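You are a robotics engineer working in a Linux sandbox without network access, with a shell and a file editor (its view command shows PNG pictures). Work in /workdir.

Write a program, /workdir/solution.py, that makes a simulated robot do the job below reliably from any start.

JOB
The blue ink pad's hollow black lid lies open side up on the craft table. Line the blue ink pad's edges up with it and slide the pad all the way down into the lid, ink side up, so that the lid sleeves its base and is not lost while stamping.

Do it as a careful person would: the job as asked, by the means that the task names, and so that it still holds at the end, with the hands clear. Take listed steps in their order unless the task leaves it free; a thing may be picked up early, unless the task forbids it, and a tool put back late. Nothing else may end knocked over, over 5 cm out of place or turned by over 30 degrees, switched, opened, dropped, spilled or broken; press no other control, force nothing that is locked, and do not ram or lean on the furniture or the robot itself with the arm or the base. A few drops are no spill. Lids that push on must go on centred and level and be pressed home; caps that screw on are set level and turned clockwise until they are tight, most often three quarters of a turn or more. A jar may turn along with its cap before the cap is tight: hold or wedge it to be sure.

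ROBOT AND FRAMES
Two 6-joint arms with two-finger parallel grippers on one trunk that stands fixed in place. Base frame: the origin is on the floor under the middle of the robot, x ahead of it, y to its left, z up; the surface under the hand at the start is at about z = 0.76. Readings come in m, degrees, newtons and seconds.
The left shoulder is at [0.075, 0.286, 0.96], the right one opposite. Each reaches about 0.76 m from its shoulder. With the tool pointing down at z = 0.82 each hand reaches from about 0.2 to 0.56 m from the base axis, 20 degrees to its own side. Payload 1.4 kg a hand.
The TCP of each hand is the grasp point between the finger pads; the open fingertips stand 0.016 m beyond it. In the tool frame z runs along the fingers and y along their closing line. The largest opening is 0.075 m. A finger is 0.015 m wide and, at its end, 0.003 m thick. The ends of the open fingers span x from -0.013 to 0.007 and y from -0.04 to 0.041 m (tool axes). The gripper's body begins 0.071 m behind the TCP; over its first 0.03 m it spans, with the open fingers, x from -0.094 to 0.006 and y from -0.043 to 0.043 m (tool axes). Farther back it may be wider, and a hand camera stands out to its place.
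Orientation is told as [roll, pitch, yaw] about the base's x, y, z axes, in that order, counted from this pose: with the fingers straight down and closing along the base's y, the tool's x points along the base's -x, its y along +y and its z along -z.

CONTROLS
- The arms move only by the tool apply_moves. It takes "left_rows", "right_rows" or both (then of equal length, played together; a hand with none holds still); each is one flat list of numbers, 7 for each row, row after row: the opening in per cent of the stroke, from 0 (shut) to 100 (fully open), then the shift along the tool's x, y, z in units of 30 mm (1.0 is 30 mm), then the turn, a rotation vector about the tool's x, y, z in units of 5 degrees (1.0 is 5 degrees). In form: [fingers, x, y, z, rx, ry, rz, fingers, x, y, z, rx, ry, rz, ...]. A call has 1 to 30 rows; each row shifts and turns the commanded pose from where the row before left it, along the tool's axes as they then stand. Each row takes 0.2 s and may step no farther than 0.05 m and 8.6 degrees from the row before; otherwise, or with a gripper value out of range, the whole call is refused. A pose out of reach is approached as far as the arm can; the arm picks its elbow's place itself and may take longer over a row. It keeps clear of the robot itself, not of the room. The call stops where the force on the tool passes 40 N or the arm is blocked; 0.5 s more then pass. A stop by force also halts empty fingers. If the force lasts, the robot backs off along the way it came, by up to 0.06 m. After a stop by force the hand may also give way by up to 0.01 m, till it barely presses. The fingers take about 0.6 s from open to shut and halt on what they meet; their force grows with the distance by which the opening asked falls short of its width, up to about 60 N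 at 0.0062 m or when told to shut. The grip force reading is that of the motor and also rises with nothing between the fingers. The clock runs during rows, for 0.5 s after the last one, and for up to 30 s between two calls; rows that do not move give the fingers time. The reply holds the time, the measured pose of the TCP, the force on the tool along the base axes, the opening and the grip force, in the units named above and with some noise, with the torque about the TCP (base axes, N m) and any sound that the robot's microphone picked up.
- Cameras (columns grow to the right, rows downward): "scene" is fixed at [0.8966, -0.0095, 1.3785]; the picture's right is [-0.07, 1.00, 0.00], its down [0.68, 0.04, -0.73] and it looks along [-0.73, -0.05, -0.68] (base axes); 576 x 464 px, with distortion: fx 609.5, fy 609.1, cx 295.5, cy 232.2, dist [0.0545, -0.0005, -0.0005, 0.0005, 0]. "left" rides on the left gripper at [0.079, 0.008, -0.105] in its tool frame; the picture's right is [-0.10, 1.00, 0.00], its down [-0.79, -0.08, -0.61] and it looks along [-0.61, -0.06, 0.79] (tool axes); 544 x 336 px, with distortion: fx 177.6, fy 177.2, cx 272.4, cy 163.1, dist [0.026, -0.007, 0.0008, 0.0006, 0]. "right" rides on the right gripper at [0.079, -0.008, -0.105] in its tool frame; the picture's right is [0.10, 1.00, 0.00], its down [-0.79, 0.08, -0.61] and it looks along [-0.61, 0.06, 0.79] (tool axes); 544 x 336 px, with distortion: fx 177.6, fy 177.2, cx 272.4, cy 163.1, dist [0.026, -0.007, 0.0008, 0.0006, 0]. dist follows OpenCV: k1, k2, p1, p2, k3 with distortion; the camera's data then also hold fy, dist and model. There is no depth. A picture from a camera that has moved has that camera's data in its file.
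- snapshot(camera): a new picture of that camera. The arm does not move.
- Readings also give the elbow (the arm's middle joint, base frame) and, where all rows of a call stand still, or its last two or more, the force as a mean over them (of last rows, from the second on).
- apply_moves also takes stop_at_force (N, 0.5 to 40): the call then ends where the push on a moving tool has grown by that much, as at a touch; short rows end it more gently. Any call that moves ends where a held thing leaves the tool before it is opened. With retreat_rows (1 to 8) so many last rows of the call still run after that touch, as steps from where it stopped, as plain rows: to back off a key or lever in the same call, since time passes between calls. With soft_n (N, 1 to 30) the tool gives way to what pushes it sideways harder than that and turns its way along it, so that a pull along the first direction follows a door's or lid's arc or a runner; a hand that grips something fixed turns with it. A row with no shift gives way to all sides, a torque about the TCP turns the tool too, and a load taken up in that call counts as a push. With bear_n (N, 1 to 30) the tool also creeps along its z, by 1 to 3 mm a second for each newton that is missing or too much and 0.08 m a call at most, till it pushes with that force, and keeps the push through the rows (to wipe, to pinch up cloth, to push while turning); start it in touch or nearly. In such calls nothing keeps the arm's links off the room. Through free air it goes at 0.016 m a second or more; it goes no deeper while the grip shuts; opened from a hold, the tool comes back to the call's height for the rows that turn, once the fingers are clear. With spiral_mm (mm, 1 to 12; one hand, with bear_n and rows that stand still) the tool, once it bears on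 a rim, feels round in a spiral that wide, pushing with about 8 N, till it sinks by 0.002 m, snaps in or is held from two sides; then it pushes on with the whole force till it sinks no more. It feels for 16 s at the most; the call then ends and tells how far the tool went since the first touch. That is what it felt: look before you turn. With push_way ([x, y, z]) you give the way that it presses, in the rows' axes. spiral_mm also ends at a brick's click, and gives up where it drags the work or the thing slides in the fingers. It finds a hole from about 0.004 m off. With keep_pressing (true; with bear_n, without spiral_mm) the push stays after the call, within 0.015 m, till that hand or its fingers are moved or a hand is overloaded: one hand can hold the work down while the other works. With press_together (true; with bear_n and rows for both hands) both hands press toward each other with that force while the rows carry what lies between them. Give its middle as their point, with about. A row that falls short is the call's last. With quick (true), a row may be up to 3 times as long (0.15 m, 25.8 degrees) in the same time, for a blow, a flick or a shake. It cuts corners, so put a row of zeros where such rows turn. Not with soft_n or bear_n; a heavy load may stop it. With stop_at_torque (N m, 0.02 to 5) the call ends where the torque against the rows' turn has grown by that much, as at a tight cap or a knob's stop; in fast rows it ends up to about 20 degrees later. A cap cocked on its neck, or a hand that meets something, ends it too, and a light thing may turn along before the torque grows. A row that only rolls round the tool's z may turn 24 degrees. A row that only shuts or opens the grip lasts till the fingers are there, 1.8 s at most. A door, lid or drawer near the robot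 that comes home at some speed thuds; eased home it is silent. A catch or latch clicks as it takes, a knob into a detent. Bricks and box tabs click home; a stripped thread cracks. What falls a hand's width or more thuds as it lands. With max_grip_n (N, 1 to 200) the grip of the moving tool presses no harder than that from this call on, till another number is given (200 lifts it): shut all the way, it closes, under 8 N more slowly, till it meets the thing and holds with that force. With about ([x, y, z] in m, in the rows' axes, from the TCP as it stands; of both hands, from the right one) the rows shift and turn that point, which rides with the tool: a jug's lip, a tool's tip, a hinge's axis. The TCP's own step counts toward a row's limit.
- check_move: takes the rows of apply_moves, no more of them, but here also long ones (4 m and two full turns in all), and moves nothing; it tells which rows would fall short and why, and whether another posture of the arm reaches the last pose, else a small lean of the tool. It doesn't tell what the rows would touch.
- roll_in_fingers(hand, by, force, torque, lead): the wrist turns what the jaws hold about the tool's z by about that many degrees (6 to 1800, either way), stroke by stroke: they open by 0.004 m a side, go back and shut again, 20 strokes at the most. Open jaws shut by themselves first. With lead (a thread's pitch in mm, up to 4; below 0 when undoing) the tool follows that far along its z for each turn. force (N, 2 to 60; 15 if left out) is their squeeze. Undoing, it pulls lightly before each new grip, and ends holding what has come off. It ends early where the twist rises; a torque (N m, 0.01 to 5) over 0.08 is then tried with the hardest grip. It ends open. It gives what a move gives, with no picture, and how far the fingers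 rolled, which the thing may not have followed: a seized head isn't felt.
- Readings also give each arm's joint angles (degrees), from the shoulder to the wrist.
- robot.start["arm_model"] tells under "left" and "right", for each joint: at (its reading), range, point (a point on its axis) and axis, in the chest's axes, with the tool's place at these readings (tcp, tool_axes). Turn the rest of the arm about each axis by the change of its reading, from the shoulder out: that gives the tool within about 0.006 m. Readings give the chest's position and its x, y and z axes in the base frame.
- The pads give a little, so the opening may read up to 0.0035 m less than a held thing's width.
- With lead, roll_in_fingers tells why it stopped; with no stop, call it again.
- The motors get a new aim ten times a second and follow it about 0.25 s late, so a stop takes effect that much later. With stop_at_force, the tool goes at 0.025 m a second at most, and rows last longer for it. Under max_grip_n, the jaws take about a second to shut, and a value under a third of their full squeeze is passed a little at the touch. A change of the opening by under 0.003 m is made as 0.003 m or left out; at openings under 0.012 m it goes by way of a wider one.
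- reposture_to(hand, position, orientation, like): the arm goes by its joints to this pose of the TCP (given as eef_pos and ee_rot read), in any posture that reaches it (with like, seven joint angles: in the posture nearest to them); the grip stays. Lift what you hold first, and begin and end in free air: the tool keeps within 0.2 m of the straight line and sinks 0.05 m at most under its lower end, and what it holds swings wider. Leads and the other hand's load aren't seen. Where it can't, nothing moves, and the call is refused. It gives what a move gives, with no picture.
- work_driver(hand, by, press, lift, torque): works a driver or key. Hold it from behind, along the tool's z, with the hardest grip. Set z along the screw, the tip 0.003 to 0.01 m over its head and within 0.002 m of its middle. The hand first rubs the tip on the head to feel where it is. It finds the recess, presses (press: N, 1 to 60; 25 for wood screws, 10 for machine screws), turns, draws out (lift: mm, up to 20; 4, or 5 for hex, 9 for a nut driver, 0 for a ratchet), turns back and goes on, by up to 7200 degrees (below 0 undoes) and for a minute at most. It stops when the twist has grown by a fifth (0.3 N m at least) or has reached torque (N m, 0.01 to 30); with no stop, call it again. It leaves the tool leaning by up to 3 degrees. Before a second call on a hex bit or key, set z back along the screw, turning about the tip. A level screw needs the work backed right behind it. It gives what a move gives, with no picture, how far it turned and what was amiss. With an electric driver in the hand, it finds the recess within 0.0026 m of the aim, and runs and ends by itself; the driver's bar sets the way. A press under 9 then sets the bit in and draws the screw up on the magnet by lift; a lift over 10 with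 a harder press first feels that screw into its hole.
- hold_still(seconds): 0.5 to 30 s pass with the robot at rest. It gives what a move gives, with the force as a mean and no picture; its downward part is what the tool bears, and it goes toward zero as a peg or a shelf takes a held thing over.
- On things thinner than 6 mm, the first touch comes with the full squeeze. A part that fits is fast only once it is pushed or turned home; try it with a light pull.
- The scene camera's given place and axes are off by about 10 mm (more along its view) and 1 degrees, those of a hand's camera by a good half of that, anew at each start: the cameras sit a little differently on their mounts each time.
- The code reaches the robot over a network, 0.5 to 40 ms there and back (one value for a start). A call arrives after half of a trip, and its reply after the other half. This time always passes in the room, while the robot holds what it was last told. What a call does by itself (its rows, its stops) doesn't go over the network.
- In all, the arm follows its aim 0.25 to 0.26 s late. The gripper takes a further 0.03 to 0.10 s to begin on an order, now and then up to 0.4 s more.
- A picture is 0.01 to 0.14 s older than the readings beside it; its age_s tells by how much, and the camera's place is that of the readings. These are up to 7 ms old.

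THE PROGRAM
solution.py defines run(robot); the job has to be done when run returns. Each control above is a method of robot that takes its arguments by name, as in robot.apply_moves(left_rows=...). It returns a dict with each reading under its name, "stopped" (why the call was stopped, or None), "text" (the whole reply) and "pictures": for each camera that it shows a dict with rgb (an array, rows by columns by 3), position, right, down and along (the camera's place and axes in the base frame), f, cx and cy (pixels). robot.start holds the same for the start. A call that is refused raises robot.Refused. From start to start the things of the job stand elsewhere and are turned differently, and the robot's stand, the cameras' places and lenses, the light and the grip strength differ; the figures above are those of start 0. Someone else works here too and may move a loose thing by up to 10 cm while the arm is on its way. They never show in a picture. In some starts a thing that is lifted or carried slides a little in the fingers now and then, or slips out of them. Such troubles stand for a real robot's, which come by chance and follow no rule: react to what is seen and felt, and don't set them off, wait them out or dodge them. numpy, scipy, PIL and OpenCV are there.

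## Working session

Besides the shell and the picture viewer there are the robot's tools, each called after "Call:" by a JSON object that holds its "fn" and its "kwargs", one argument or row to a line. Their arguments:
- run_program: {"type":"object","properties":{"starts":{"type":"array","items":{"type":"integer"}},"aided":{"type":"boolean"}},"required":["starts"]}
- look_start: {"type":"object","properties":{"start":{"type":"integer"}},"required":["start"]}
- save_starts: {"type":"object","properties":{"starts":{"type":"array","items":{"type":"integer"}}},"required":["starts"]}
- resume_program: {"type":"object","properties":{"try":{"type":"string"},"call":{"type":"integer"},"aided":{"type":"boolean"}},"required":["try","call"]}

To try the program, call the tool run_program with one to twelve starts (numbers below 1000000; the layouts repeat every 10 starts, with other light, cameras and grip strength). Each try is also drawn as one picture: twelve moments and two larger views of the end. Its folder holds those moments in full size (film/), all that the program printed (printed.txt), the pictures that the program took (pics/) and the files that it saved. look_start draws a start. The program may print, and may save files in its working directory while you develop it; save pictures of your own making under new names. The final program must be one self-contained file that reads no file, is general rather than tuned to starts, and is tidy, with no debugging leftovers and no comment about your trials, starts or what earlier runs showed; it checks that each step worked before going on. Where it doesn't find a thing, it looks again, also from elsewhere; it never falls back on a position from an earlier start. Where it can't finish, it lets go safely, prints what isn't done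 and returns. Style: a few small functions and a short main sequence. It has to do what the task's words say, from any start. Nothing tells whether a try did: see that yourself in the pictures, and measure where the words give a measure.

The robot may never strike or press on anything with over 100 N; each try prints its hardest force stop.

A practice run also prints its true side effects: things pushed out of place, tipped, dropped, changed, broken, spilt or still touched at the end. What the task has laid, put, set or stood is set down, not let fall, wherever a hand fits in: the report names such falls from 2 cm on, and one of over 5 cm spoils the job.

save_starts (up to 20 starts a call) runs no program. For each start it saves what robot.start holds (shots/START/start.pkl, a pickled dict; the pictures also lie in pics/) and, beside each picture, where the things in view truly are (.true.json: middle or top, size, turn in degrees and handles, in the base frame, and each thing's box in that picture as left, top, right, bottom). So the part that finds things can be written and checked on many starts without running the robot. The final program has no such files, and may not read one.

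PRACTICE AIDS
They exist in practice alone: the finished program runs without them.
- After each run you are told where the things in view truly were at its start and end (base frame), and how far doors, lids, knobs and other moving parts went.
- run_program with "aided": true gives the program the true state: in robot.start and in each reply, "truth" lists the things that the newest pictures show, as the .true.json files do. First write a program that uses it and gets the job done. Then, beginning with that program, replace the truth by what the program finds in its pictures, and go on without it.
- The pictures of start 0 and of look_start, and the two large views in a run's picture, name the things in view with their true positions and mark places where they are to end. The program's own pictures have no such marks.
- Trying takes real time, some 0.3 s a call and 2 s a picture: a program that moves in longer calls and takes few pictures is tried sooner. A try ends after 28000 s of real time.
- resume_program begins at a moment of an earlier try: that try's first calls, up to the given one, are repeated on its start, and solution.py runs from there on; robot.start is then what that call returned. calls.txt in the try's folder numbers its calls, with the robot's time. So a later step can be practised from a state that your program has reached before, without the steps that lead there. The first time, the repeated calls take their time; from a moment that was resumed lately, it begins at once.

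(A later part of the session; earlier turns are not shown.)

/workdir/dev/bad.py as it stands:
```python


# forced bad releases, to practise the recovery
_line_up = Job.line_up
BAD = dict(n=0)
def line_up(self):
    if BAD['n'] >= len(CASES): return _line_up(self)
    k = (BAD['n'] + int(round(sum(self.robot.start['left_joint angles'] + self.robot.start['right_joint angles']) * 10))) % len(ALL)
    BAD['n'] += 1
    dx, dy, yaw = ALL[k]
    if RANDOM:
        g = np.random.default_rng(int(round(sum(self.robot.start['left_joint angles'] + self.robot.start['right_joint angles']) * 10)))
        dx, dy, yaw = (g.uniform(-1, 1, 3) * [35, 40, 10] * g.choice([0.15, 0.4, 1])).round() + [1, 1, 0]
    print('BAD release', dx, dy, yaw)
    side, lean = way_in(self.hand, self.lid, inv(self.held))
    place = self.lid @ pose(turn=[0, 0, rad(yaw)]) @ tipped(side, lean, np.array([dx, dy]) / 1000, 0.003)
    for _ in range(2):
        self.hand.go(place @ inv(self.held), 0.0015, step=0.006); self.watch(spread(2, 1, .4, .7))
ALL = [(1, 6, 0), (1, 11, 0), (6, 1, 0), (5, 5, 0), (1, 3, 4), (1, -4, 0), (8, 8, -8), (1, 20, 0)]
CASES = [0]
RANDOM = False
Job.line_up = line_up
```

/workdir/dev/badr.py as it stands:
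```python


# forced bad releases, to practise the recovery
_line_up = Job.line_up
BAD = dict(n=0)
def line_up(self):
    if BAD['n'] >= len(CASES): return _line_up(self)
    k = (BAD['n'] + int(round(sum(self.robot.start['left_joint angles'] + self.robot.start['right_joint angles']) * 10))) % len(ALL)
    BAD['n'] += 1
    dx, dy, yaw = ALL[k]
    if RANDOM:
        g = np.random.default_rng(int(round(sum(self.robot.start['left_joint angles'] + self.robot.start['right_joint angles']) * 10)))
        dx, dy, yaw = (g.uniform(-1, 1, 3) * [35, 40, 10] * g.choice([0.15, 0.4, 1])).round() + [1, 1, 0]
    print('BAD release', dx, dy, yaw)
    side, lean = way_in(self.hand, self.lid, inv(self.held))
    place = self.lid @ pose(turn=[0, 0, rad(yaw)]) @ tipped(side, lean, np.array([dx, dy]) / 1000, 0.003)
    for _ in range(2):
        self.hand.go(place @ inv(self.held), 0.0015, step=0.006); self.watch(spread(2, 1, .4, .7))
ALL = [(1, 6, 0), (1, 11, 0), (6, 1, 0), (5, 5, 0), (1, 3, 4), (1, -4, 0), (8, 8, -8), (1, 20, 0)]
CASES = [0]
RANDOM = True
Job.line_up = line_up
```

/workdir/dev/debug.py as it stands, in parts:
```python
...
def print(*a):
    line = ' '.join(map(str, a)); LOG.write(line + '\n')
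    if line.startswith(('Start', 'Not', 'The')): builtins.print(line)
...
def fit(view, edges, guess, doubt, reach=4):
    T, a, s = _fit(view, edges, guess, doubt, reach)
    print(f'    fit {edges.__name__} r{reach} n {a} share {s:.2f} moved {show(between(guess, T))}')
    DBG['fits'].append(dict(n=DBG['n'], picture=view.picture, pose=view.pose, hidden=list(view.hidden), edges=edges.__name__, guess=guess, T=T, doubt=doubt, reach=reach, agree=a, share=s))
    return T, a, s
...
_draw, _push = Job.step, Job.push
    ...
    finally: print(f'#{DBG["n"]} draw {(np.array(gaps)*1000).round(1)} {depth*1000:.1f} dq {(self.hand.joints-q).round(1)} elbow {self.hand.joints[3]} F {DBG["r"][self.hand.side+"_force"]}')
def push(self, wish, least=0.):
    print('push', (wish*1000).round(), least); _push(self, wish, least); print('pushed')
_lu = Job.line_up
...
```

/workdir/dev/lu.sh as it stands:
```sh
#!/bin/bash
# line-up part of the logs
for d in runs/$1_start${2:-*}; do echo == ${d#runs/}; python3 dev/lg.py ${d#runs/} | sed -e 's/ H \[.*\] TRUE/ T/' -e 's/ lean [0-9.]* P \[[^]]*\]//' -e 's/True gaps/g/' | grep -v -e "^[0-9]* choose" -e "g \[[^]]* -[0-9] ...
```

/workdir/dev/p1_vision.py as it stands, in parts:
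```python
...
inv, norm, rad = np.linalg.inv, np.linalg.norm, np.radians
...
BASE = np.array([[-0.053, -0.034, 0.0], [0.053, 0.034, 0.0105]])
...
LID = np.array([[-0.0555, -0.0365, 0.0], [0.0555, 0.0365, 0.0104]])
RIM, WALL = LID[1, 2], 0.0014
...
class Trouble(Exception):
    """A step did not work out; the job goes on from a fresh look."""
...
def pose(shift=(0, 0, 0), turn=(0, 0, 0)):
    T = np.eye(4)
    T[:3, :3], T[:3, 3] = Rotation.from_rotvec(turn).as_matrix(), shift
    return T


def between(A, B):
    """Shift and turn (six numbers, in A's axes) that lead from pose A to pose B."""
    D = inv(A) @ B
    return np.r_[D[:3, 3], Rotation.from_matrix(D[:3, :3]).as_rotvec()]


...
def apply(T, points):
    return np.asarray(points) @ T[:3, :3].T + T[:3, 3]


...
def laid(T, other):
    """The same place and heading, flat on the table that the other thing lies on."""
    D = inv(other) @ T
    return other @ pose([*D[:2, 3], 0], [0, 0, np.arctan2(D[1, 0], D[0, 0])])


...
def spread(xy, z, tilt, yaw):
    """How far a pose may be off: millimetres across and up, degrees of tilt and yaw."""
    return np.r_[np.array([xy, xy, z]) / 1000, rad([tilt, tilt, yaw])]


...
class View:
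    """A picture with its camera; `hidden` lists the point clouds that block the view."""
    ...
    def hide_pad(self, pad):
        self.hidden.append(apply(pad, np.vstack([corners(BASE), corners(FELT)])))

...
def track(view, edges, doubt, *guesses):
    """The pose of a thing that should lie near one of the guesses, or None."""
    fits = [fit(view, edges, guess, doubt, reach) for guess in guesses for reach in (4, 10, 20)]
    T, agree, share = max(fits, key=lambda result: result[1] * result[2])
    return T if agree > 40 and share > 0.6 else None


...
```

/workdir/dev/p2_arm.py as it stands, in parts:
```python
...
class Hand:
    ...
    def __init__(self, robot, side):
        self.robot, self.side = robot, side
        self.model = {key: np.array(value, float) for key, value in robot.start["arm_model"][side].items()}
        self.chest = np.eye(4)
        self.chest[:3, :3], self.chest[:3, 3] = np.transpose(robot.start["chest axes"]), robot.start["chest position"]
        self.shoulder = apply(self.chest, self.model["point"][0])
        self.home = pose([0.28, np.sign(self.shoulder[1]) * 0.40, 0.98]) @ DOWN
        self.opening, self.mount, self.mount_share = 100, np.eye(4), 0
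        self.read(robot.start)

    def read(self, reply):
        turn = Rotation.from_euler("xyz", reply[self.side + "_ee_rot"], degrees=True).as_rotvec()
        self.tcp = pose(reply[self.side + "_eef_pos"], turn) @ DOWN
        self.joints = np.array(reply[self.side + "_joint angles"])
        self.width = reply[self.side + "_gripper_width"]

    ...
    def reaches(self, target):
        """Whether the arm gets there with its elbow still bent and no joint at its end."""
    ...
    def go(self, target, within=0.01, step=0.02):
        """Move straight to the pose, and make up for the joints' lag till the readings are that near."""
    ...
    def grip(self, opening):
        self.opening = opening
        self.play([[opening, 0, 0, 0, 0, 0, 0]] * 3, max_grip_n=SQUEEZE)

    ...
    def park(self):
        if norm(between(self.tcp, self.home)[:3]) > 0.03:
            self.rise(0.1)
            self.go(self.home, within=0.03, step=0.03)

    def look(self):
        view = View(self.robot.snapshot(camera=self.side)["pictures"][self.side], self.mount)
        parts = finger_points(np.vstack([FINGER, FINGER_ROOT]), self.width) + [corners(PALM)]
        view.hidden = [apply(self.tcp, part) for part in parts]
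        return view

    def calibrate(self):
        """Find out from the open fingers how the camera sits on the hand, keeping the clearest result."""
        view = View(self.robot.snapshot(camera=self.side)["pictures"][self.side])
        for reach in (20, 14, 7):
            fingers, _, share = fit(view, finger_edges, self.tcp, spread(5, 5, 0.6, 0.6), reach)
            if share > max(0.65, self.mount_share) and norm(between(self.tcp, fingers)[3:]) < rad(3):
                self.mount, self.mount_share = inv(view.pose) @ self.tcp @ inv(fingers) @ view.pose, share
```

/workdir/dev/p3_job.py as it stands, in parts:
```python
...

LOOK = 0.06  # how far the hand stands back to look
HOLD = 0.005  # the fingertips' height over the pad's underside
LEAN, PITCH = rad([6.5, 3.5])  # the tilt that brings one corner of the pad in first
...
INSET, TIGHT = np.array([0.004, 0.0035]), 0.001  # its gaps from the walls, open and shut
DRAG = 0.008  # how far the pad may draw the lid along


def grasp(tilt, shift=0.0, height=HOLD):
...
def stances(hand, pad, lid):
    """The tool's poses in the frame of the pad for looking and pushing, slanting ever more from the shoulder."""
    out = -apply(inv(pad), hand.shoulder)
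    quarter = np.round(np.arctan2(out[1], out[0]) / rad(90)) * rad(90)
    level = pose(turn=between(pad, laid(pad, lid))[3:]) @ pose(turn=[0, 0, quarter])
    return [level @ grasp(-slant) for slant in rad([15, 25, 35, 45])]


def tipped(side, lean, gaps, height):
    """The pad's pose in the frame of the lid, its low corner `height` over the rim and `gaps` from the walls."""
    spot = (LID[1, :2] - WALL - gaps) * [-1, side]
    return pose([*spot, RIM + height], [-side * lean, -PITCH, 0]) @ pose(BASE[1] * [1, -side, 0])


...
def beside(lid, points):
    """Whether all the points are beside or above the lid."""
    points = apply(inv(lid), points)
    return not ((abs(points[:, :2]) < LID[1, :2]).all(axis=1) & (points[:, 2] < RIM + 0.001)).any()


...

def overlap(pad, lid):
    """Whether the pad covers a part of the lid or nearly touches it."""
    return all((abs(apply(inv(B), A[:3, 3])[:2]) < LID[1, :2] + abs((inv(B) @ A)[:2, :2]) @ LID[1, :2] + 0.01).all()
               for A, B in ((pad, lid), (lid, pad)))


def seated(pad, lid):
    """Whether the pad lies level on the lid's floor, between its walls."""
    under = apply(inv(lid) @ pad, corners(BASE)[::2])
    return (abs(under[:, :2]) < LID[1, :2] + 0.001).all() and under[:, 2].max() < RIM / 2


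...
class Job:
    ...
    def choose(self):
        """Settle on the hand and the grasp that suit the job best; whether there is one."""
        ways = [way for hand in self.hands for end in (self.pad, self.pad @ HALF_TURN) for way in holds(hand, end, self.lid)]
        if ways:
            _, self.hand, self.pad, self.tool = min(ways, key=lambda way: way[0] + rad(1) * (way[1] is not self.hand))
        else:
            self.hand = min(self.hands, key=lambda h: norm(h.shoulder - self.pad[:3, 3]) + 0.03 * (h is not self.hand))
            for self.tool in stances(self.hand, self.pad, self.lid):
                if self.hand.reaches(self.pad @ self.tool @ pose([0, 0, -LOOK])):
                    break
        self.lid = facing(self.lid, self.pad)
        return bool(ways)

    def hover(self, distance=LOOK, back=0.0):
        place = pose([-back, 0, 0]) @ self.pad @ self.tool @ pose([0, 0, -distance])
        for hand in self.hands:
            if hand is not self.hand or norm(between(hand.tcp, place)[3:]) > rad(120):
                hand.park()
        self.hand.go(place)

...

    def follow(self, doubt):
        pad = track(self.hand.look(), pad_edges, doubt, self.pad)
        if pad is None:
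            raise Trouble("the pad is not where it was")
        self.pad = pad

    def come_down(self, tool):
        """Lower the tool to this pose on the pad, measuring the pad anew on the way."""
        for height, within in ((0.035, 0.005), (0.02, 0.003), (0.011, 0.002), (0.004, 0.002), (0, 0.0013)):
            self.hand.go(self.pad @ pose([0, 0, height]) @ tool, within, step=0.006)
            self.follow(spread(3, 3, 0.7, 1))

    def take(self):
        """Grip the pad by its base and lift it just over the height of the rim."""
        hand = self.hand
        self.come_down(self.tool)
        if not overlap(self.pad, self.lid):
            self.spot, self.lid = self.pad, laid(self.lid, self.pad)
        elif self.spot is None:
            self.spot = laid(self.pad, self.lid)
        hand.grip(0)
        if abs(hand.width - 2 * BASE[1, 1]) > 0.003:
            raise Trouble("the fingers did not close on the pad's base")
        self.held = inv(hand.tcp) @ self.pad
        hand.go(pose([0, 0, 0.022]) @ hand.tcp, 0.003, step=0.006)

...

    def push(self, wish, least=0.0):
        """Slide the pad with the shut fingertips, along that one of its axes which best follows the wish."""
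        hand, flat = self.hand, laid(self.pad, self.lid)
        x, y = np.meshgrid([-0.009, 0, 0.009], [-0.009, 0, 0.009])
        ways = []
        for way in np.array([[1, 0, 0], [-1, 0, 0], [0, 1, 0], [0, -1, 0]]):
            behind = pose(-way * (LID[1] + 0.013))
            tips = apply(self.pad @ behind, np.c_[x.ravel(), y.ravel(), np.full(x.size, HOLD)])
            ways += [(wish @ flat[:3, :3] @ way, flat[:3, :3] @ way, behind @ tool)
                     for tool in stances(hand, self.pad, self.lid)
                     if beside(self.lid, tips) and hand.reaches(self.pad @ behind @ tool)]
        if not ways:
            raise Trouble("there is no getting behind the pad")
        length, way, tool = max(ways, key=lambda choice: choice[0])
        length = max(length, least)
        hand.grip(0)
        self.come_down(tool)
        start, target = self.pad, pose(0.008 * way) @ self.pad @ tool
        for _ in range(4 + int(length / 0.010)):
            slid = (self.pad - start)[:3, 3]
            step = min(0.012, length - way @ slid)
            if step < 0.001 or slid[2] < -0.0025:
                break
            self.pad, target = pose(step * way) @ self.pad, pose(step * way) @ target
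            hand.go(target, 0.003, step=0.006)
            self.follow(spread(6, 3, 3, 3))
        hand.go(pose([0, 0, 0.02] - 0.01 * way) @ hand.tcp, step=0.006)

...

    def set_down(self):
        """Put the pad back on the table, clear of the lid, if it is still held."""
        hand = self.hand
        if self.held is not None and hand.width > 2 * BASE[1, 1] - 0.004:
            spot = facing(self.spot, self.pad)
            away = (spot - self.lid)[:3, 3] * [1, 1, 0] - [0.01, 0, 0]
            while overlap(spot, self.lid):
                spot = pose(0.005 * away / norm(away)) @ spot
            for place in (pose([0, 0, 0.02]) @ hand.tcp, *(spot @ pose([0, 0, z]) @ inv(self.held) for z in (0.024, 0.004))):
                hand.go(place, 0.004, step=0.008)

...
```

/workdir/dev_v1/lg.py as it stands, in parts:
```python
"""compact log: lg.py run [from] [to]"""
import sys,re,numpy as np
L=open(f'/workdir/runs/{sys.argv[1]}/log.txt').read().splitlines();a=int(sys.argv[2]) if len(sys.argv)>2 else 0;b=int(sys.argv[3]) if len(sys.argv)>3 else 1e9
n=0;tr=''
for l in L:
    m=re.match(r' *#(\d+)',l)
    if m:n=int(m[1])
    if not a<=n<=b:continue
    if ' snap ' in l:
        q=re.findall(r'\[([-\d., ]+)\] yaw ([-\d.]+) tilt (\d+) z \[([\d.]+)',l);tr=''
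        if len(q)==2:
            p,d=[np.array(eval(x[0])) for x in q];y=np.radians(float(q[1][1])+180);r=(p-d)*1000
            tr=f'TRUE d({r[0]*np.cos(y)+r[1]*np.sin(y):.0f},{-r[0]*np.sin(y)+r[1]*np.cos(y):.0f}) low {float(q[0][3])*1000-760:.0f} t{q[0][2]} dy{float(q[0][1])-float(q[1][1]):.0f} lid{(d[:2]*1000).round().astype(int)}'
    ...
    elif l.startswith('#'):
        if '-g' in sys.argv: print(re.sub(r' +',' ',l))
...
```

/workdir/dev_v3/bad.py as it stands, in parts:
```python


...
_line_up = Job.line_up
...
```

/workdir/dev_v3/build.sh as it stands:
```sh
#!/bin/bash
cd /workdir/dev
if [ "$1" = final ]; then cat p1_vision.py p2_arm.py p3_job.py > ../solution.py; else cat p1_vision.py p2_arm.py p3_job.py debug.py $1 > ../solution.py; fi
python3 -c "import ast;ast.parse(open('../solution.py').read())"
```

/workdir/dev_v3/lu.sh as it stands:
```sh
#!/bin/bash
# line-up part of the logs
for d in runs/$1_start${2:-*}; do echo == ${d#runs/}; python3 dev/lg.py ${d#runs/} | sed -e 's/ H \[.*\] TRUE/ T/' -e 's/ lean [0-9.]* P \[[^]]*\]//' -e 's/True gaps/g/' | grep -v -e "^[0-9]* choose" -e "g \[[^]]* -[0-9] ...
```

```bash
cd /workdir; python3 - <<'E'
def sub(s,a,b):
    assert s.count(a)==1,a
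    return s.replace(a,b)
def cut(s,a,b,new):
    return s[:s.index(a)]+new+s[s.index(b):]
p='/workdir/dev/p2_arm.py';s=open(p).read()
s=s[:s.index("    def calibrate(self):")]+'''    def calibrate(self):
        """Find out from the open fingers, against the brightest backdrop seen so far, how the camera sits."""
        view = View(self.robot.snapshot(camera=self.side)["pictures"][self.side])
        view.bright = self.backdrop = np.maximum(view.bright, self.backdrop)
        for reach in (20, 14, 7):
            fingers, _, share = fit(view, finger_edges, self.tcp, spread(5, 5, 0.6, 0.6), reach)
            if share > max(0.65, self.mount_share) and norm(between(self.tcp, fingers)[3:]) < rad(3):
                self.mount, self.mount_share = inv(view.pose) @ self.tcp @ inv(fingers) @ view.pose, share
'''
s=sub(s,"self.opening, self.mount, self.mount_share = 100, np.eye(4), 0","self.opening, self.mount, self.mount_share, self.backdrop = 100, np.eye(4), 0, 0")
open(p,'w').write(s)

p='/workdir/dev/p3_job.py';s=open(p).read()
s=sub(s,"""            for self.tool in stances(self.hand, self.pad, self.lid):
                if self.hand.reaches(self.pad @ self.tool @ pose([0, 0, -LOOK])):
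                    break
""","""            self.tool = lookout(self.hand, self.pad, self.lid)
""")
s=sub(s,"def tipped(",'''def lookout(hand, pad, lid):
    """The least slanting stance from which the hand can look at the pad."""
    tools = stances(hand, pad, lid)
    return next((tool for tool in tools if hand.reaches(pad @ tool @ STAND_BACK)), tools[-1])


def tipped(''')
s=sub(s,"LOOK = 0.06  # how far the hand stands back to look\n","STAND_BACK = pose([0, 0, -0.06])  # from where the tool works to where it looks\n")
s=cut(s,"    def hover(","    def follow(",'''    def hover(self, place):
        for hand in self.hands:
            if hand is not self.hand or norm(between(hand.tcp, place)[3:]) > rad(120):
                hand.park()
        self.hand.go(place)

    def calibrate(self, place):
        """Look at the open fingers here, and round about if they do not stand out."""
        for x, y in ((0, 0), (-0.03, 0.08), (-0.03, -0.08), (-0.09, 0), (0, 0.04), (0, -0.04)):
            if self.hand.mount_share < 0.85 and (x == y or self.hand.reaches(pose([x, y, 0]) @ place)):
                self.hover(pose([x, y, 0]) @ place)
                self.hand.calibrate()
        if not self.hand.mount_share:
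            raise Trouble("the fingers cannot be made out")

    def inspect(self):
        """Measure the pad, and the lid if it is under it, from close above; whether the pad is seated."""
        place = self.pad @ self.tool @ STAND_BACK
        if not self.hand.mount_share:
            self.calibrate(place)
        self.hover(place)
        view = self.hand.look()
        pad = track(view, pad_edges, spread(20, 15, 5, 5), self.pad)
        if pad is None:
            raise Trouble("the pad is not where it was")
        self.pad, self.lid = pad, pad @ inv(self.pad) @ self.lid
        if not overlap(pad, self.lid):
            self.lid = laid(self.lid, pad)
            return False
        view.hide_pad(pad)
        lid = track(view, lid_edges, spread(15, 10, 4, 5), self.lid, laid(pad, self.lid), pad @ pose([0, 0, -WALL]))
        if lid is None:
            return False
        self.lid = lid
        return seated(pad, lid)

''')
s=cut(s,"    def push(","    def set_down(",'''    def push(self, wish, least, turn=0.0):
        """Slide the pad with the shut fingertips, pushing off-centre to take out a turn that it has."""
        hand = self.hand
        ways = list(pushes(hand, self.pad, self.lid, wish, least, turn))
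        if not ways:
            raise Trouble("there is no getting behind the pad")
        way, length, tool = max(ways, key=lambda choice: wish @ choice[0])
        hand.grip(0)
        self.come_down(tool)
        start, target = self.pad, pose(BEHIND * way) @ self.pad @ tool
        for _ in range(4 + int(length / 0.010)):
            slid = (self.pad - start)[:3, 3]
            step = min(0.012, length - way @ slid)
            if step < 0.001 or slid[2] < -0.0025:
                break
            self.pad, target = pose(step * way) @ self.pad, pose(step * way) @ target
            hand.go(target, 0.003, step=0.006)
            self.follow(spread(6, 3, 3, 3))
        hand.go(pose([0, 0, 0.02] - BEHIND * way) @ hand.tcp, step=0.006)
        hand.go(self.pad @ lookout(hand, self.pad, self.lid) @ STAND_BACK)

    def nudge(self):
        """Slide a pad that cannot be gripped: home if it lies on the lid, else toward the shoulder."""
        offset, nearer = between(self.lid, self.pad), (self.hand.shoulder - self.pad[:3, 3]) * [1, 1, 0]
        if (abs(offset[:2]) < LID[1, :2]).all() and abs(offset[5]) < rad(20):
            home, downhill = (self.lid - self.pad)[:3, 3], (self.pad - self.lid)[:3, 2]
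            self.push(home + 0.03 * downhill, 0.003, offset[5])
        elif overlap(self.pad, self.lid) or norm(nearer) > 0.45:
            self.push(0.04 * nearer / norm(nearer), 0.04)
        else:
            raise Trouble("the lid is out of reach")

''')
s=sub(s,"def overlap(",'''def pushes(hand, pad, lid, wish, least, turn):
    """The pushes along the pad's axes that the hand can make: direction, length and the tool's pose on the pad."""
    x, y = np.meshgrid([-0.009, 0, 0.009], [-0.009, 0, 0.009])
    tips = np.c_[x.ravel(), y.ravel(), np.full(x.size, HOLD)]
    for axis in np.array([[1, 0, 0], [-1, 0, 0], [0, 1, 0], [0, -1, 0]]):
        way = laid(pad, lid)[:3, :3] @ axis
        length = max(wish @ way, least)
        aside = np.cross([0, 0, 1], axis) * np.clip(turn * BASE[1, 1] ** 2 / length, -0.022, 0.022)
        behind = pose(aside - axis * (BASE[1] + 0.0075 + BEHIND))
        for tool in stances(hand, pad, lid) if beside(lid, apply(pad @ behind, tips)) else ():
            if all(hand.reaches(pose(along * way) @ pad @ behind @ tool) for along in (0, BEHIND + length)):
                yield way, length, behind @ tool
                break


def overlap(''')
s=sub(s,"DRAG = 0.008  # how far the pad may draw the lid along\n","DRAG = 0.008  # how far the pad may draw the lid along\nBEHIND = 0.008  # how far from the pad the fingertips come down to push it\n")
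s=sub(s,"""        if not overlap(self.pad, self.lid):
            self.spot, self.lid = self.pad, laid(self.lid, self.pad)
        elif self.spot is None:
            self.spot = laid(self.pad, self.lid)
""","""        if not overlap(self.pad, self.lid):
            self.lid = laid(self.lid, self.pad)
        self.spot = laid(self.pad, self.lid)
""") if 0 else s
open(p,'w').write(s)
p='/workdir/dev/debug.py';s=open(p).read()
s=sub(s,"""def push(self, wish, least=0.):
    print('push', (wish*1000).round(), least); _push(self, wish, least); print('pushed')""","""def push(self, wish, least, turn=0.):
    print('push', (wish*1000).round(), least, round(np.degrees(turn), 1)); _push(self, wish, least, turn); print('pushed')""")
open(p,'w').write(s)
E
dev/build.sh badr.py
```

```text
(no output)
```

```bash
cd /workdir; python3 - <<'E'
p='/workdir/dev/p3_job.py';s=open(p).read()
s=s.replace("and (x == y or self.hand.reaches(pose([x, y, 0]) @ place)):","and self.hand.reaches(pose([x, y, 0]) @ place):")
open(p,'w').write(s)
E
dev/build.sh bad.py
```

```text
(no output)
```

Call:
{"fn": "run_program", "kwargs": {
  "starts": [1,38,49,79],
  "aided": true
}}

```text
start 1: the program ran to its end; ended at 237 s after 249 calls; force stops 0; side effects: none; picture: runs/018_start1/film.png
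truly, at the start (base frame, m): ink pad middle [0.445, -0.148, 0.767], turned -135.0 degrees; ink pad lid middle [0.566, -0.057, 0.765], turned -105.0 degrees; fine paint brush middle [0.527, -0.423, 0.763], turned -41.0 degrees; thin paint brush middle [0.535, -0.443, 0.764], turned -38.0 degrees; medium paint brush middle [0.555, -0.436, 0.765], turned -45.0 degrees; thick paint brush middle [0.529, -0.463, 0.766], turned -30.0 degrees; practice card middle [0.636, -0.297, 0.76], turned -131.0 degrees; narrow brush towel middle [0.558, -0.448, 0.76], its own corners [[0.503, -0.34, 0.76], [0.448, -0.397, 0.76], [0.613, -0.556, 0.762], [0.668, -0.498, 0.761]], 100% lying open; bottom-edge tape strip middle [0.396, -0.565, 0.764], turned -121.0 degrees; left-edge tape strip middle [0.484, -0.556, 0.764], turned 149.0 degrees
truly, at the end (base frame, m): ink pad middle [0.564, -0.058, 0.768], turned -104.0 degrees; ink pad lid middle [0.565, -0.057, 0.765], turned -104.0 degrees; bottom-edge tape strip middle [0.396, -0.565, 0.764], turned -121.0 degrees; fine paint brush middle [0.527, -0.423, 0.763], turned -41.0 degrees; white wax crayon middle [0.453, -0.588, 0.768], turned 48.0 degrees; left-edge tape strip middle [0.484, -0.556, 0.764], turned 149.0 degrees; thin paint brush middle [0.535, -0.443, 0.764], turned -38.0 degrees; thick paint brush middle [0.529, -0.463, 0.766], turned -30.0 degrees; mixing flap middle [0.21, -0.664, 0.771], turned to 180.0 degrees (shut 0.0, open 180.0); large craft mat middle [0.446, -0.605, 0.761], turned -133.0 degrees; watercolour card middle [0.455, -0.602, 0.764], turned -121.0 degrees; small craft mat middle [0.456, -0.603, 0.762], turned -121.0 degrees; crimson paint pan middle [0.276, -0.676, 0.766], turned -146.0 degrees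; medium paint brush middle [0.555, -0.436, 0.765], turned -45.0 degrees; narrow brush towel middle [0.558, -0.448, 0.76], its own corners [[0.503, -0.34, 0.76], [0.448, -0.397, 0.76], [0.613, -0.556, 0.762], [0.668, -0.498, 0.761]], 100% lying open; dark violet paint pan middle [0.258, -0.688, 0.766], turned -146.0 degrees
truly, parts that move: mixing flap turns from 0 (shut) to 180 (open) degrees: 180 at the start, 180 to 180 on the way, 180 at the end
Starting over: the right arm was stopped: stopped in row 9 (right hand): the held thing left the tool; the commanded pose is now the measured one.
Starting over: the right arm was stopped: stopped in row 6 (right hand): the held thing left the tool; the commanded pose is now the measured one.
The pad is seated in its lid.

start 38: the program ran to its end; ended at 176 s after 195 calls; force stops 0; side effects: none; picture: runs/018_start38/film.png
truly, at the start (base frame, m): ink pad middle [0.446, -0.148, 0.767], turned -135.0 degrees; ink pad lid middle [0.566, -0.056, 0.765], turned -105.0 degrees; fine paint brush middle [0.527, -0.423, 0.763], turned -41.0 degrees; thin paint brush middle [0.535, -0.443, 0.764], turned -38.0 degrees; medium paint brush middle [0.555, -0.436, 0.765], turned -45.0 degrees; thick paint brush middle [0.529, -0.463, 0.766], turned -30.0 degrees; narrow brush towel middle [0.558, -0.448, 0.76], its own corners [[0.504, -0.34, 0.76], [0.448, -0.397, 0.76], [0.613, -0.556, 0.762], [0.668, -0.498, 0.761]], 100% lying open; bottom-edge tape strip middle [0.396, -0.565, 0.764], turned -121.0 degrees; practice card middle [0.636, -0.297, 0.76], turned -131.0 degrees; left-edge tape strip middle [0.485, -0.556, 0.764], turned 149.0 degrees; white wax crayon middle [0.453,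 -0.588, 0.768], turned 48.0 degrees; watercolour card middle [0.455, -0.602, 0.764], turned -121.0 degrees; large craft mat middle [0.446, -0.605, 0.761], turned -133.0 degrees; small craft mat middle [0.456, -0.603, 0.762], turned -121.0 degrees
truly, at the end (base frame, m): ink pad middle [0.546, -0.054, 0.768], turned -110.0 degrees; ink pad lid middle [0.547, -0.054, 0.765], turned -109.0 degrees; bottom-edge tape strip middle [0.396, -0.565, 0.764], turned -121.0 degrees; fine paint brush middle [0.527, -0.423, 0.763], turned -41.0 degrees; white wax crayon middle [0.453, -0.588, 0.768], turned 48.0 degrees; left-edge tape strip middle [0.485, -0.556, 0.764], turned 149.0 degrees; thin paint brush middle [0.535, -0.443, 0.764], turned -38.0 degrees; thick paint brush middle [0.529, -0.463, 0.766], turned -30.0 degrees; large craft mat middle [0.446, -0.605, 0.761], turned -133.0 degrees; watercolour card middle [0.455, -0.602, 0.764], turned -121.0 degrees; mixing flap middle [0.21, -0.664, 0.771], turned to 180.0 degrees (shut 0.0, open 180.0); small craft mat middle [0.456, -0.603, 0.762], turned -121.0 degrees; crimson paint pan middle [0.276, -0.676, 0.766], turned -146.0 degrees; medium paint brush middle [0.555, -0.436, 0.765], turned -45.0 degrees; narrow brush towel middle [0.558, -0.448, 0.76], its own corners [[0.504, -0.34, 0.76], [0.448, -0.397, 0.76], [0.613, -0.556, 0.762], [0.668, -0.498, 0.761]], 100% lying open; dark violet paint pan middle [0.258, -0.688, 0.766], turned -146.0 degrees
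truly, parts that move: mixing flap turns from 0 (shut) to 180 (open) degrees: 180 at the start, 180 to 180 on the way, 180 at the end
Starting over: the pad is not where it was.
The pad is seated in its lid.

start 49: the program ran to its end; ended at 189 s after 179 calls; force stops 0; side effects: none; picture: runs/018_start49/film.png
truly, at the start (base frame, m): ink pad middle [0.516, 0.064, 0.767], turned -135.0 degrees; ink pad lid middle [0.636, 0.156, 0.765], turned -105.0 degrees; bottom-edge tape strip middle [0.466, -0.353, 0.764], turned -121.0 degrees; fine paint brush middle [0.598, -0.211, 0.763], turned -41.0 degrees; mixing flap middle [0.28, -0.452, 0.771], turned to 180.0 degrees (shut 0.0, open 180.0); thin paint brush middle [0.606, -0.231, 0.764], turned -38.0 degrees
truly, at the end (base frame, m): ink pad middle [0.637, 0.184, 0.768], turned -105.0 degrees; ink pad lid middle [0.637, 0.184, 0.765], turned -105.0 degrees; mixing flap middle [0.28, -0.452, 0.771], turned to 180.0 degrees (shut 0.0, open 180.0); dark violet paint pan middle [0.329, -0.476, 0.766], turned -146.0 degrees; crimson paint pan middle [0.346, -0.464, 0.766], turned -146.0 degrees; orange pan of yellow paint middle [0.313, -0.486, 0.766], turned -146.0 degrees; pink paint pan middle [0.295, -0.499, 0.766], turned -146.0 degrees; dark indigo paint pan middle [0.281, -0.508, 0.766], turned -146.0 degrees; watercolour tin middle [0.317, -0.505, 0.766], turned -146.0 degrees; brown paint pan middle [0.267, -0.517, 0.766], turned -146.0 degrees; ochre paint pan middle [0.348, -0.505, 0.766], turned -146.0 degrees; teal paint pan middle [0.365, -0.494, 0.766], turned -146.0 degrees; blue paint pan middle [0.334, -0.515, 0.766], turned -146.0 degrees; olive pan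 of lemon paint middle [0.319, -0.525, 0.766], turned -146.0 degrees; red paint pan middle [0.305, -0.534, 0.766], turned -146.0 degrees; dark green paint pan middle [0.288, -0.545, 0.766], turned -146.0 degrees
truly, parts that move: mixing flap turns from 0 (shut) to 180 (open) degrees: 180 at the start, 180 to 180 on the way, 180 at the end
Starting over: the pad is not where it was.
Starting over: the left hand did not get to its place.
The pad is seated in its lid.

start 79: the program ran to its end; ended at 98 s after 97 calls; force stops 0; side effects: none; picture: runs/018_start79/film.png
truly, at the start (base frame, m): ink pad middle [0.516, 0.064, 0.767], turned -135.0 degrees; ink pad lid middle [0.636, 0.156, 0.765], turned -105.0 degrees; fine paint brush middle [0.598, -0.211, 0.763], turned -41.0 degrees; bottom-edge tape strip middle [0.466, -0.353, 0.764], turned -121.0 degrees; thin paint brush middle [0.606, -0.231, 0.764], turned -38.0 degrees; thick paint brush middle [0.6, -0.251, 0.766], turned -30.0 degrees; medium paint brush middle [0.626, -0.224, 0.765], turned -45.0 degrees
truly, at the end (base frame, m): ink pad middle [0.637, 0.156, 0.768], turned -106.0 degrees; ink pad lid middle [0.636, 0.156, 0.765], turned -105.0 degrees; mixing flap middle [0.281, -0.452, 0.771], turned to 180.0 degrees (shut 0.0, open 180.0); dark violet paint pan middle [0.329, -0.476, 0.766], turned -146.0 degrees; crimson paint pan middle [0.346, -0.464, 0.766], turned -146.0 degrees; orange pan of yellow paint middle [0.313, -0.486, 0.766], turned -146.0 degrees; pink paint pan middle [0.295, -0.499, 0.766], turned -146.0 degrees; dark indigo paint pan middle [0.281, -0.508, 0.766], turned -146.0 degrees; watercolour tin middle [0.317, -0.505, 0.766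], turned -146.0 degrees; brown paint pan middle [0.268, -0.517, 0.766], turned -146.0 degrees; ochre paint pan middle [0.349, -0.505, 0.766], turned -146.0 degrees; teal paint pan middle [0.365, -0.494, 0.766], turned -146.0 degrees; blue paint pan middle [0.334, -0.515, 0.766], turned -146.0 degrees; olive pan of lemon paint middle [0.319, -0.525, 0.766], turned -146.0 degrees; red paint pan middle [0.305, -0.534, 0.766], turned -146.0 degrees; dark green paint pan middle [0.289, -0.545, 0.766], turned -146.0 degrees
truly, parts that move: mixing flap turns from 0 (shut) to 180 (open) degrees: 180 at the start, 180 to 180 on the way, 180 at the end; watercolour tin lid turns from 0 (shut) to 180 (open) degrees: 180 at the start, 180 to 180 on the way, 180 at the end
The pad is seated in its lid.
```

```bash
cd /workdir; for s in 1 38 49; do dev/lu.sh 018 $s | grep -v "grip 100\|pushed"; done
```

```text
== 018_start1
38 g [5.4 3.4] depth -8.4 [-6.7 -3.3 -0.5] T d(3,2) low 21 t10 dy-2 lid[566 -57]
41 g [3.4 2.8] depth -3.0 [-6.4 -3.5 0.4] T d(1,2) low 15 t9 dy-1 lid[566 -57]
41 BAD release 1 20 0 
45 g [-0.4 19.1] depth -6.3 [-7. -2.5 -0.7] T d(-3,-16) low 17 t10 dy-1 lid[566 -57]
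49 g [-2. 17.1] depth -5.9 [-7.3 -1.8 -0.9] T d(-3,-14) low 16 t9 dy-1 lid[566 -57]
55 inside False [ -5.6 -16.   11.9] [ 0.  -0.1 -0.1] t 51.2 TRUE d(-4,-16) low 10 t0 dy0 lid[566 -57]
57 inside False [ -6.6 -16.4  12.8] [0.6 0.3 0.2] t 52.4 TRUE d(-4,-16) low 10 t0 dy0 lid[566 -57]
92 Starting over: the right arm was stopped: stopped in row 9 (right hand): the held thing left the tool; the commanded pose is no
99 inside False [-2.5 76.3  1.2] [-0.2  0.1 -0.5] t 90.0 TRUE d(-2,75) low 0 t0 dy0 lid[565 -57]
101 inside False [-2.3 76.1  1.4] [-0.3 -0.1 -0.5] t 91.3 TRUE d(-2,75) low 0 t0 dy0 lid[565 -57]
101 push [-34. -21.   0.] 0.04 0.0 
158 Starting over: the right arm was stopped: stopped in row 6 (right hand): the held thing left the tool; the commanded pose is n
165 inside False [-6.8 75.4  1.6] [-0.6  0.2  2.8] t 154.2 TRUE d(-5,74) low 0 t0 dy3 lid[565 -57]
167 inside False [-5.8 74.1  0.6] [-0.4 -0.4  3.3] t 159.0 TRUE d(-5,74) low 0 t0 dy3 lid[565 -57]
167 push [-34. -21.   0.] 0.04 0.0 
234 g [4.5 3.4] depth -8.6 [-6.5 -3.2 -0.2] T d(2,-1) low 19 t7 dy0 lid[566 -57]
237 g [3.4 3.7] depth -4.1 [-6.2 -3.7 0.2] T d(1,-1) low 15 t7 dy0 lid[566 -57]
237 room 6.0 
239 g [2.3 2.5] depth 3.6 [-6. -3.7 0.3] T d(1,0) low 7 t6 dy0 lid[566 -57]
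241 g [0.4 0. ] depth 4.9 [-5.3 -3.1 -0.1] T d(-0,2) low 6 t6 dy0 lid[565 -57]
247 inside True [-0.7  0.5  1.5] [-0.6 -0.1  0.4] t 231.8 TRUE d(-1,1) low 1 t0 dy0 lid[565 -57]
249 The pad is seated in its lid. 
== 018_start38
12 Starting over: the pad is not where it was. 
49 g [2.6 3.7] depth -8.0 [-6.6 -3.8 -0.1] T d(3,-2) low 16 t8 dy0 lid[566 -56]
51 g [2.1 3.5] depth -3.7 [-6.3 -3.3 0. ] T d(2,-1) low 11 t7 dy0 lid[566 -56]
51 BAD release 1 20 0 
53 g [3.4 20.4] depth -1.0 [-6.3 -4.1 0.5] T d(2,-18) low 10 t8 dy0 lid[566 -56]
59 g [0.7 18.8] depth -1.1 [-5.9 -3.4 -0. ] T d(1,-17) low 11 t7 dy0 lid[565 -58]
64 inside False [ -1.4 -17.   11.4] [ 0.2 -0.2  1.2] t 58.9 TRUE d(-1,-17) low 10 t0 dy1 lid[566 -58]
67 inside False [ -0.5 -16.3  11.3] [-0.3 -0.9  1.8] t 64.6 TRUE d(-1,-17) low 10 t0 dy1 lid[566 -58]
67 push [-15.   6. -11.] 0.003 1.8 
93 inside False [-1.4 -3.9 10.8] [0.9 0.8 3.2] t 92.5 TRUE d(-1,-3) low 10 t0 dy3 lid[553 -54]
95 inside False [-1.6 -4.1 11.4] [0.5 0.2 2.8] t 93.6 TRUE d(-1,-3) low 10 t0 dy3 lid[553 -54]
120 g [7.6 2.9] depth -5.4 [-6.5 -4.2 -0.4] T d(12,-0) low 12 t8 dy0 lid[553 -54]
123 g [3.3 4.2] depth -2.5 [-6.3 -3.6 -0.4] T d(7,-1) low 10 t7 dy1 lid[553 -54]
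123 room 4.8 
125 g [3.5 5.1] depth 0.0 [-6.4 -3.6 -0.1] T d(7,-2) low 7 t7 dy1 lid[553 -54]
127 g [2.1 3.4] depth 3.2 [-6.4 -3.4 -0.2] T d(6,-1) low 4 t7 dy1 lid[553 -54]
129 g [1.7 2.9] depth 3.7 [-6.3 -3.4 -0.2] T d(5,-0) low 3 t7 dy1 lid[553 -54]
131 g [0.1 0.9] depth 3.1 [-5.8 -2.9 -0.2] T d(3,2) low 4 t6 dy1 lid[553 -54]
138 inside False [4.  1.  6.7] [ 0.3 -4.5  0. ] t 128.2 TRUE d(4,1) low 1 t5 dy0 lid[552 -54]
140 inside False [3.9 0.9 6.7] [ 0.1 -4.2 -0. ] t 129.3 TRUE d(4,1) low 1 t5 dy0 lid[552 -54]
176 g [2.6 3. ] depth -7.7 [-6.3 -3.5 0.1] T d(1,-1) low 16 t8 dy0 lid[547 -54]
180 g [3.5 5.2] depth -1.9 [-6.5 -3.6 0. ] T d(2,-3) low 11 t8 dy0 lid[547 -54]
180 room 9.0 
182 g [3.7 5.3] depth 0.7 [-6.7 -3.7 0. ] T d(2,-3) low 9 t8 dy0 lid[547 -54]
184 g [4. 4.4] depth 5.3 [-6.6 -3.9 -0.4] T d(2,-3) low 4 t8 dy-1 lid[547 -54]
186 g [0.3 0.3] depth 4.9 [-5.8 -3. -0.4] T d(-0,1) low 4 t7 dy-1 lid[547 -54]
193 inside True [-0.9  0.1  2.4] [ 0.  -0.2 -0.7] t 171.2 TRUE d(-0,1) low 1 t0 dy-1 lid[547 -54]
195 The pad is seated in its lid. 
== 018_start49
7 Starting over: the pad is not where it was. 
38 False gaps [-19.8 -78.2] depth -12.2 [21.2 -4.1 2.7] T d(22,72) low 18 t20 dy1 lid[636 156]
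47 g [7.2 3.8] depth -8.0 [16.4 -3.3 -0.1] T d(-5,1) low 18 t16 dy0 lid[636 156]
55 g [2.6 0. ] depth 1.8 [15.3 -3.6 -0.4] T d(-1,4) low 8 t15 dy-1 lid[636 156]
55 BAD release 8 8 -8 
58 g [4.8 13.9] depth -2.6 [15.8 -5.1 -7.9] T d(-7,-2) low 13 t16 dy-9 lid[636 156]
60 g [4.3 15.7] depth -1.4 [16.3 -4.9 -7.9] T d(-7,-3) low 11 t16 dy-9 lid[636 156]
65 inside False [-8.6 -5.4 10.4] [-1.  -0.3 -7.6] t 80.7 TRUE d(-8,-4) low 10 t0 dy-8 lid[636 156]
67 inside False [-8.5 -5.4 10.4] [-0.9  0.  -7.8] t 81.9 TRUE d(-8,-4) low 10 t0 dy-8 lid[636 156]
67 push [ -3.  10. -11.] 0.003 -7.8 
95 inside False [-2.4 -6.3 10.2] [-2.3  0.4 -5.6] t 108.1 TRUE d(-3,-5) low 9 t2 dy-6 lid[637 158]
97 inside False [-2.4 -6.4 10.2] [-2.4  0.4 -5.6] t 109.3 TRUE d(-3,-5) low 9 t2 dy-6 lid[637 158]
97 push [ -6.   4. -10.] 0.003 -5.6 
128 inside False [-3.6  7.1 11.4] [-0.5 -0.3 -3.6] t 138.2 TRUE d(-4,6) low 10 t0 dy-3 lid[628 160]
130 inside False [-3.4  6.4 10.5] [-0.7 -0.2 -3.6] t 139.3 TRUE d(-4,6) low 10 t0 dy-3 lid[628 160]
130 push [  7.   1. -10.] 0.003 -3.6 
154 inside False [-2.1  1.5 10.3] [-0.9 -0.1 -1.3] t 160.2 TRUE d(-2,1) low 10 t0 dy-1 lid[628 160]
156 inside False [-2.2  1.5 10.4] [-1.  -0.2 -1.2] t 161.3 TRUE d(-2,1) low 10 t0 dy-1 lid[628 160]
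156 push [  2.   2. -10.] 0.003 -1.2 
171 Starting over: the left hand did not get to its place. 
177 inside True [-0.9 -1.4  1.2] [-0.7 -0.3  0.2] t 184.8 TRUE d(0,0) low 1 t0 dy0 lid[637 184]
179 The pad is seated in its lid. 
```

```bash
cd /workdir; python3 dev/lg.py 018_start49 156 177 -g | cut -c1-190; python3 dev/lg.py 018_start38 95 131 -f | grep -v "r10\|r20\|pad_e" | cut -c1-190; python3 dev/ov.py 018_start38 113,116,120,131 3
```

```text
156 inside False [-2.2  1.5 10.4] [-1.  -0.2 -1.2] t 161.3 TRUE d(-2,1) low 10 t0 dy-1 lid[628 160]
156 push [  2.   2. -10.] 0.003 -1.2 
156 grip 0 0.0 45.7 
#158 t 168.4 go left [0.6092 0.0905 0.8316] x1 err [-0.8 1.2 -0. ] [ 0. -0.1 0.2] F [-13.9, 6.3, -0.8] w 0.0 elbow 32.2
#161 t 170.4 go left [0.6102 0.0864 0.8172] x2 err [ 1.3 -0.1 0.1] [ 0.1 0.2 -0.2] F [-7.8, 3.9, 0.8] w 0.0 elbow 30.9
#163 t 171.4 go left [0.6099 0.0863 0.8084] x1 err [-0.3 -0.8 0.7] [ 0. 0.1 -0. ] F [2.7, -0.9, 0.6] w 0.0 elbow 31.2
#171 t 178.5 go left [0.61 0.0864 0.8016] x7 err [12.1 -0. 10.3] [-0.2 2.2 0.1] F [-1.4, 1.5, -0.2] w 0.0 elbow 32.7
171 Starting over: the left hand did not get to its place. 
171 grip 100 0.0747 0.1 
#173 t 181.3 go left [0.6044 0.0881 0.84 ] x1 err [-1.5 0.2 -7.2] [ 0.2 -0.7 -0.1] F [-3.1, 0.7, -0.1] w 0.0747 elbow 21.1
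174 choose False left [653.8 172.1 775.5] [-4.3 -1.6 72.9] [631.7 157.3 764.4] [-1.8 -0.9 74.9] [  0.3   5.9 -21.9] [ 17.2 -18.6  88.9] 
#176 t 184.8 go left [0.6209 0.1827 0.8504] x2 err [ 2. -0.6 1.8] [0.4 0.8 0.1] F [14.6, -4.4, 0.0] w 0.0747 elbow 41.2
177 inside True [-0.9 -1.4  1.2] [-0.7 -0.3  0.2] t 184.8 TRUE d(0,0) low 1 t0 dy0 lid[637 184]
95  fit lid_edges r4 n 105 share 1.00 moved [-0. 0.1 -0.2] [0.2 0.2 0.2]
95  fit lid_edges r4 n 106 share 1.00 moved [ 1.7 4.1 -0.6] [ 0.4 0.5 -2.8]
95  fit lid_edges r4 n 97 share 0.92 moved [-1. 2.5 -6.8] [-0.4 -0. -2.8]
95 inside False [-1.6 -4.1 11.4] [0.5 0.2 2.8] t 93.6 TRUE d(-1,-3) low 10 t0 dy3 lid[553 -54]
108 grip 0 0.067 35.5 
113  fit lid_edges r4 n 159 share 0.81 moved [-1.6 5.8 -4.8] [ 1. -0.7 0.6]
113 True gaps [5.8 -73.6] depth -20.6 lean 0 P [4.3 74.7 38.1] [-7.7 -2.7 -0.5] H [7.4 1.4 -19.1] [0. -29.6 0.2] TRUE d(9,76) low 27 t8 dy0 lid[553 -54]
116  fit lid_edges r4 n 150 share 0.87 moved [-1.2 -2.8 0.4] [-0. 0.2 -0.1]
116 True gaps [4.9 -44.8] depth -11.4 lean 0 P [3.6 46.6 29.5] [-6.9 -4. 0.3] H [6.8 1.7 -18.9] [0. -29.6 0.3] TRUE d(9,48) low 18 t8 dy1 lid[553 -54]
118  fit lid_edges r4 n 98 share 1.00 moved [ 1.4 -0.7 1.5] [-0.1 0.2 0.1]
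118 True gaps [1.1 -12.4] depth -10.6 lean 0 P [0.1 14.6 28.1] [-6.3 -3.6 0.7] H [4.6 2.2 -17.8] [0.4 -30.2 1. ] TRUE d(8,17) low 16 t8 dy1 lid[553 -54]
120  fit lid_edges r4 n 87 share 1.00 moved [0.5 0.2 0.2] [-0. 0. -0.]
120 True gaps [7.6 2.9] depth -5.4 lean 0 P [6. -1.7 23.5] [-6.5 -4.2 -0.4] H [7. 1.4 -19.4] [0.2 -29.5 0.2] TRUE d(12,-0) low 12 t8 dy0 lid[553 -54]
123  fit lid_edges r4 n 79 share 1.00 moved [-0.2 -0. 0.6] [-0. 0.1 0. ]
123 True gaps [3.3 4.2] depth -2.5 lean 0 P [1.8 -3. 20. ] [-6.3 -3.6 -0.4] H [7.1 1.2 -19.3] [0.1 -29.4 0.2] TRUE d(7,-1) low 10 t7 dy1 lid[553 -54]
123 room 4.8 
125  fit lid_edges r4 n 78 share 1.00 moved [ 0.3 -0.2 -0. ] [-0. 0. -0.]
125  fit lid_edges r4 n 78 share 1.00 moved [ 0.3 -0.2 -0. ] [-0. 0. -0.]
125 True gaps [3.5 5.1] depth 0.0 lean 0 P [2.1 -3.7 17.5] [-6.4 -3.6 -0.1] H [7.3 1.1 -19. ] [0. -29.4 0.1] TRUE d(7,-2) low 7 t7 dy1 lid[553 -54]
127  fit lid_edges r4 n 72 share 1.00 moved [ 0. -0. -0.2] [-0. -0. -0.]
127  fit lid_edges r4 n 72 share 1.00 moved [ 0. -0. -0.2] [-0. -0. -0.]
127 True gaps [2.1 3.4] depth 3.2 lean 0 P [0.8 -2.4 14.2] [-6.4 -3.4 -0.2] H [6.9 1.6 -19.3] [-0. -29.5 -0. ] TRUE d(6,-1) low 4 t7 dy1 lid[553 -54]
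129  fit lid_edges r4 n 70 share 1.00 moved [0.6 1.2 0.3] [-0. 0. 0.2]
129  fit lid_edges r4 n 70 share 1.00 moved [0.6 1.2 0.3] [-0. 0. 0.2]
129 True gaps [1.7 2.9] depth 3.7 lean 0 P [0.5 -2. 13.6] [-6.3 -3.4 -0.2] H [7.2 1.1 -19.1] [-0. -29.4 0.1] TRUE d(5,-0) low 3 t7 dy1 lid[553 -54]
131  fit lid_edges r4 n 66 share 0.99 moved [ 0.3 0.7 -0. ] [-0. -0. 0.]
131  fit lid_edges r4 n 66 share 0.99 moved [ 0.3 0.7 -0. ] [-0. -0. 0.]
131 True gaps [0.1 0.9] depth 3.1 lean 0 P [-1.1 0.1 13.4] [-5.8 -2.9 -0.2] H [7.5 1.4 -19.2] [-0.1 -29.4 0.1] TRUE d(3,2) low 4 t6 dy1 lid[553 -54]
131 grip 100 0.075 0.1 
```

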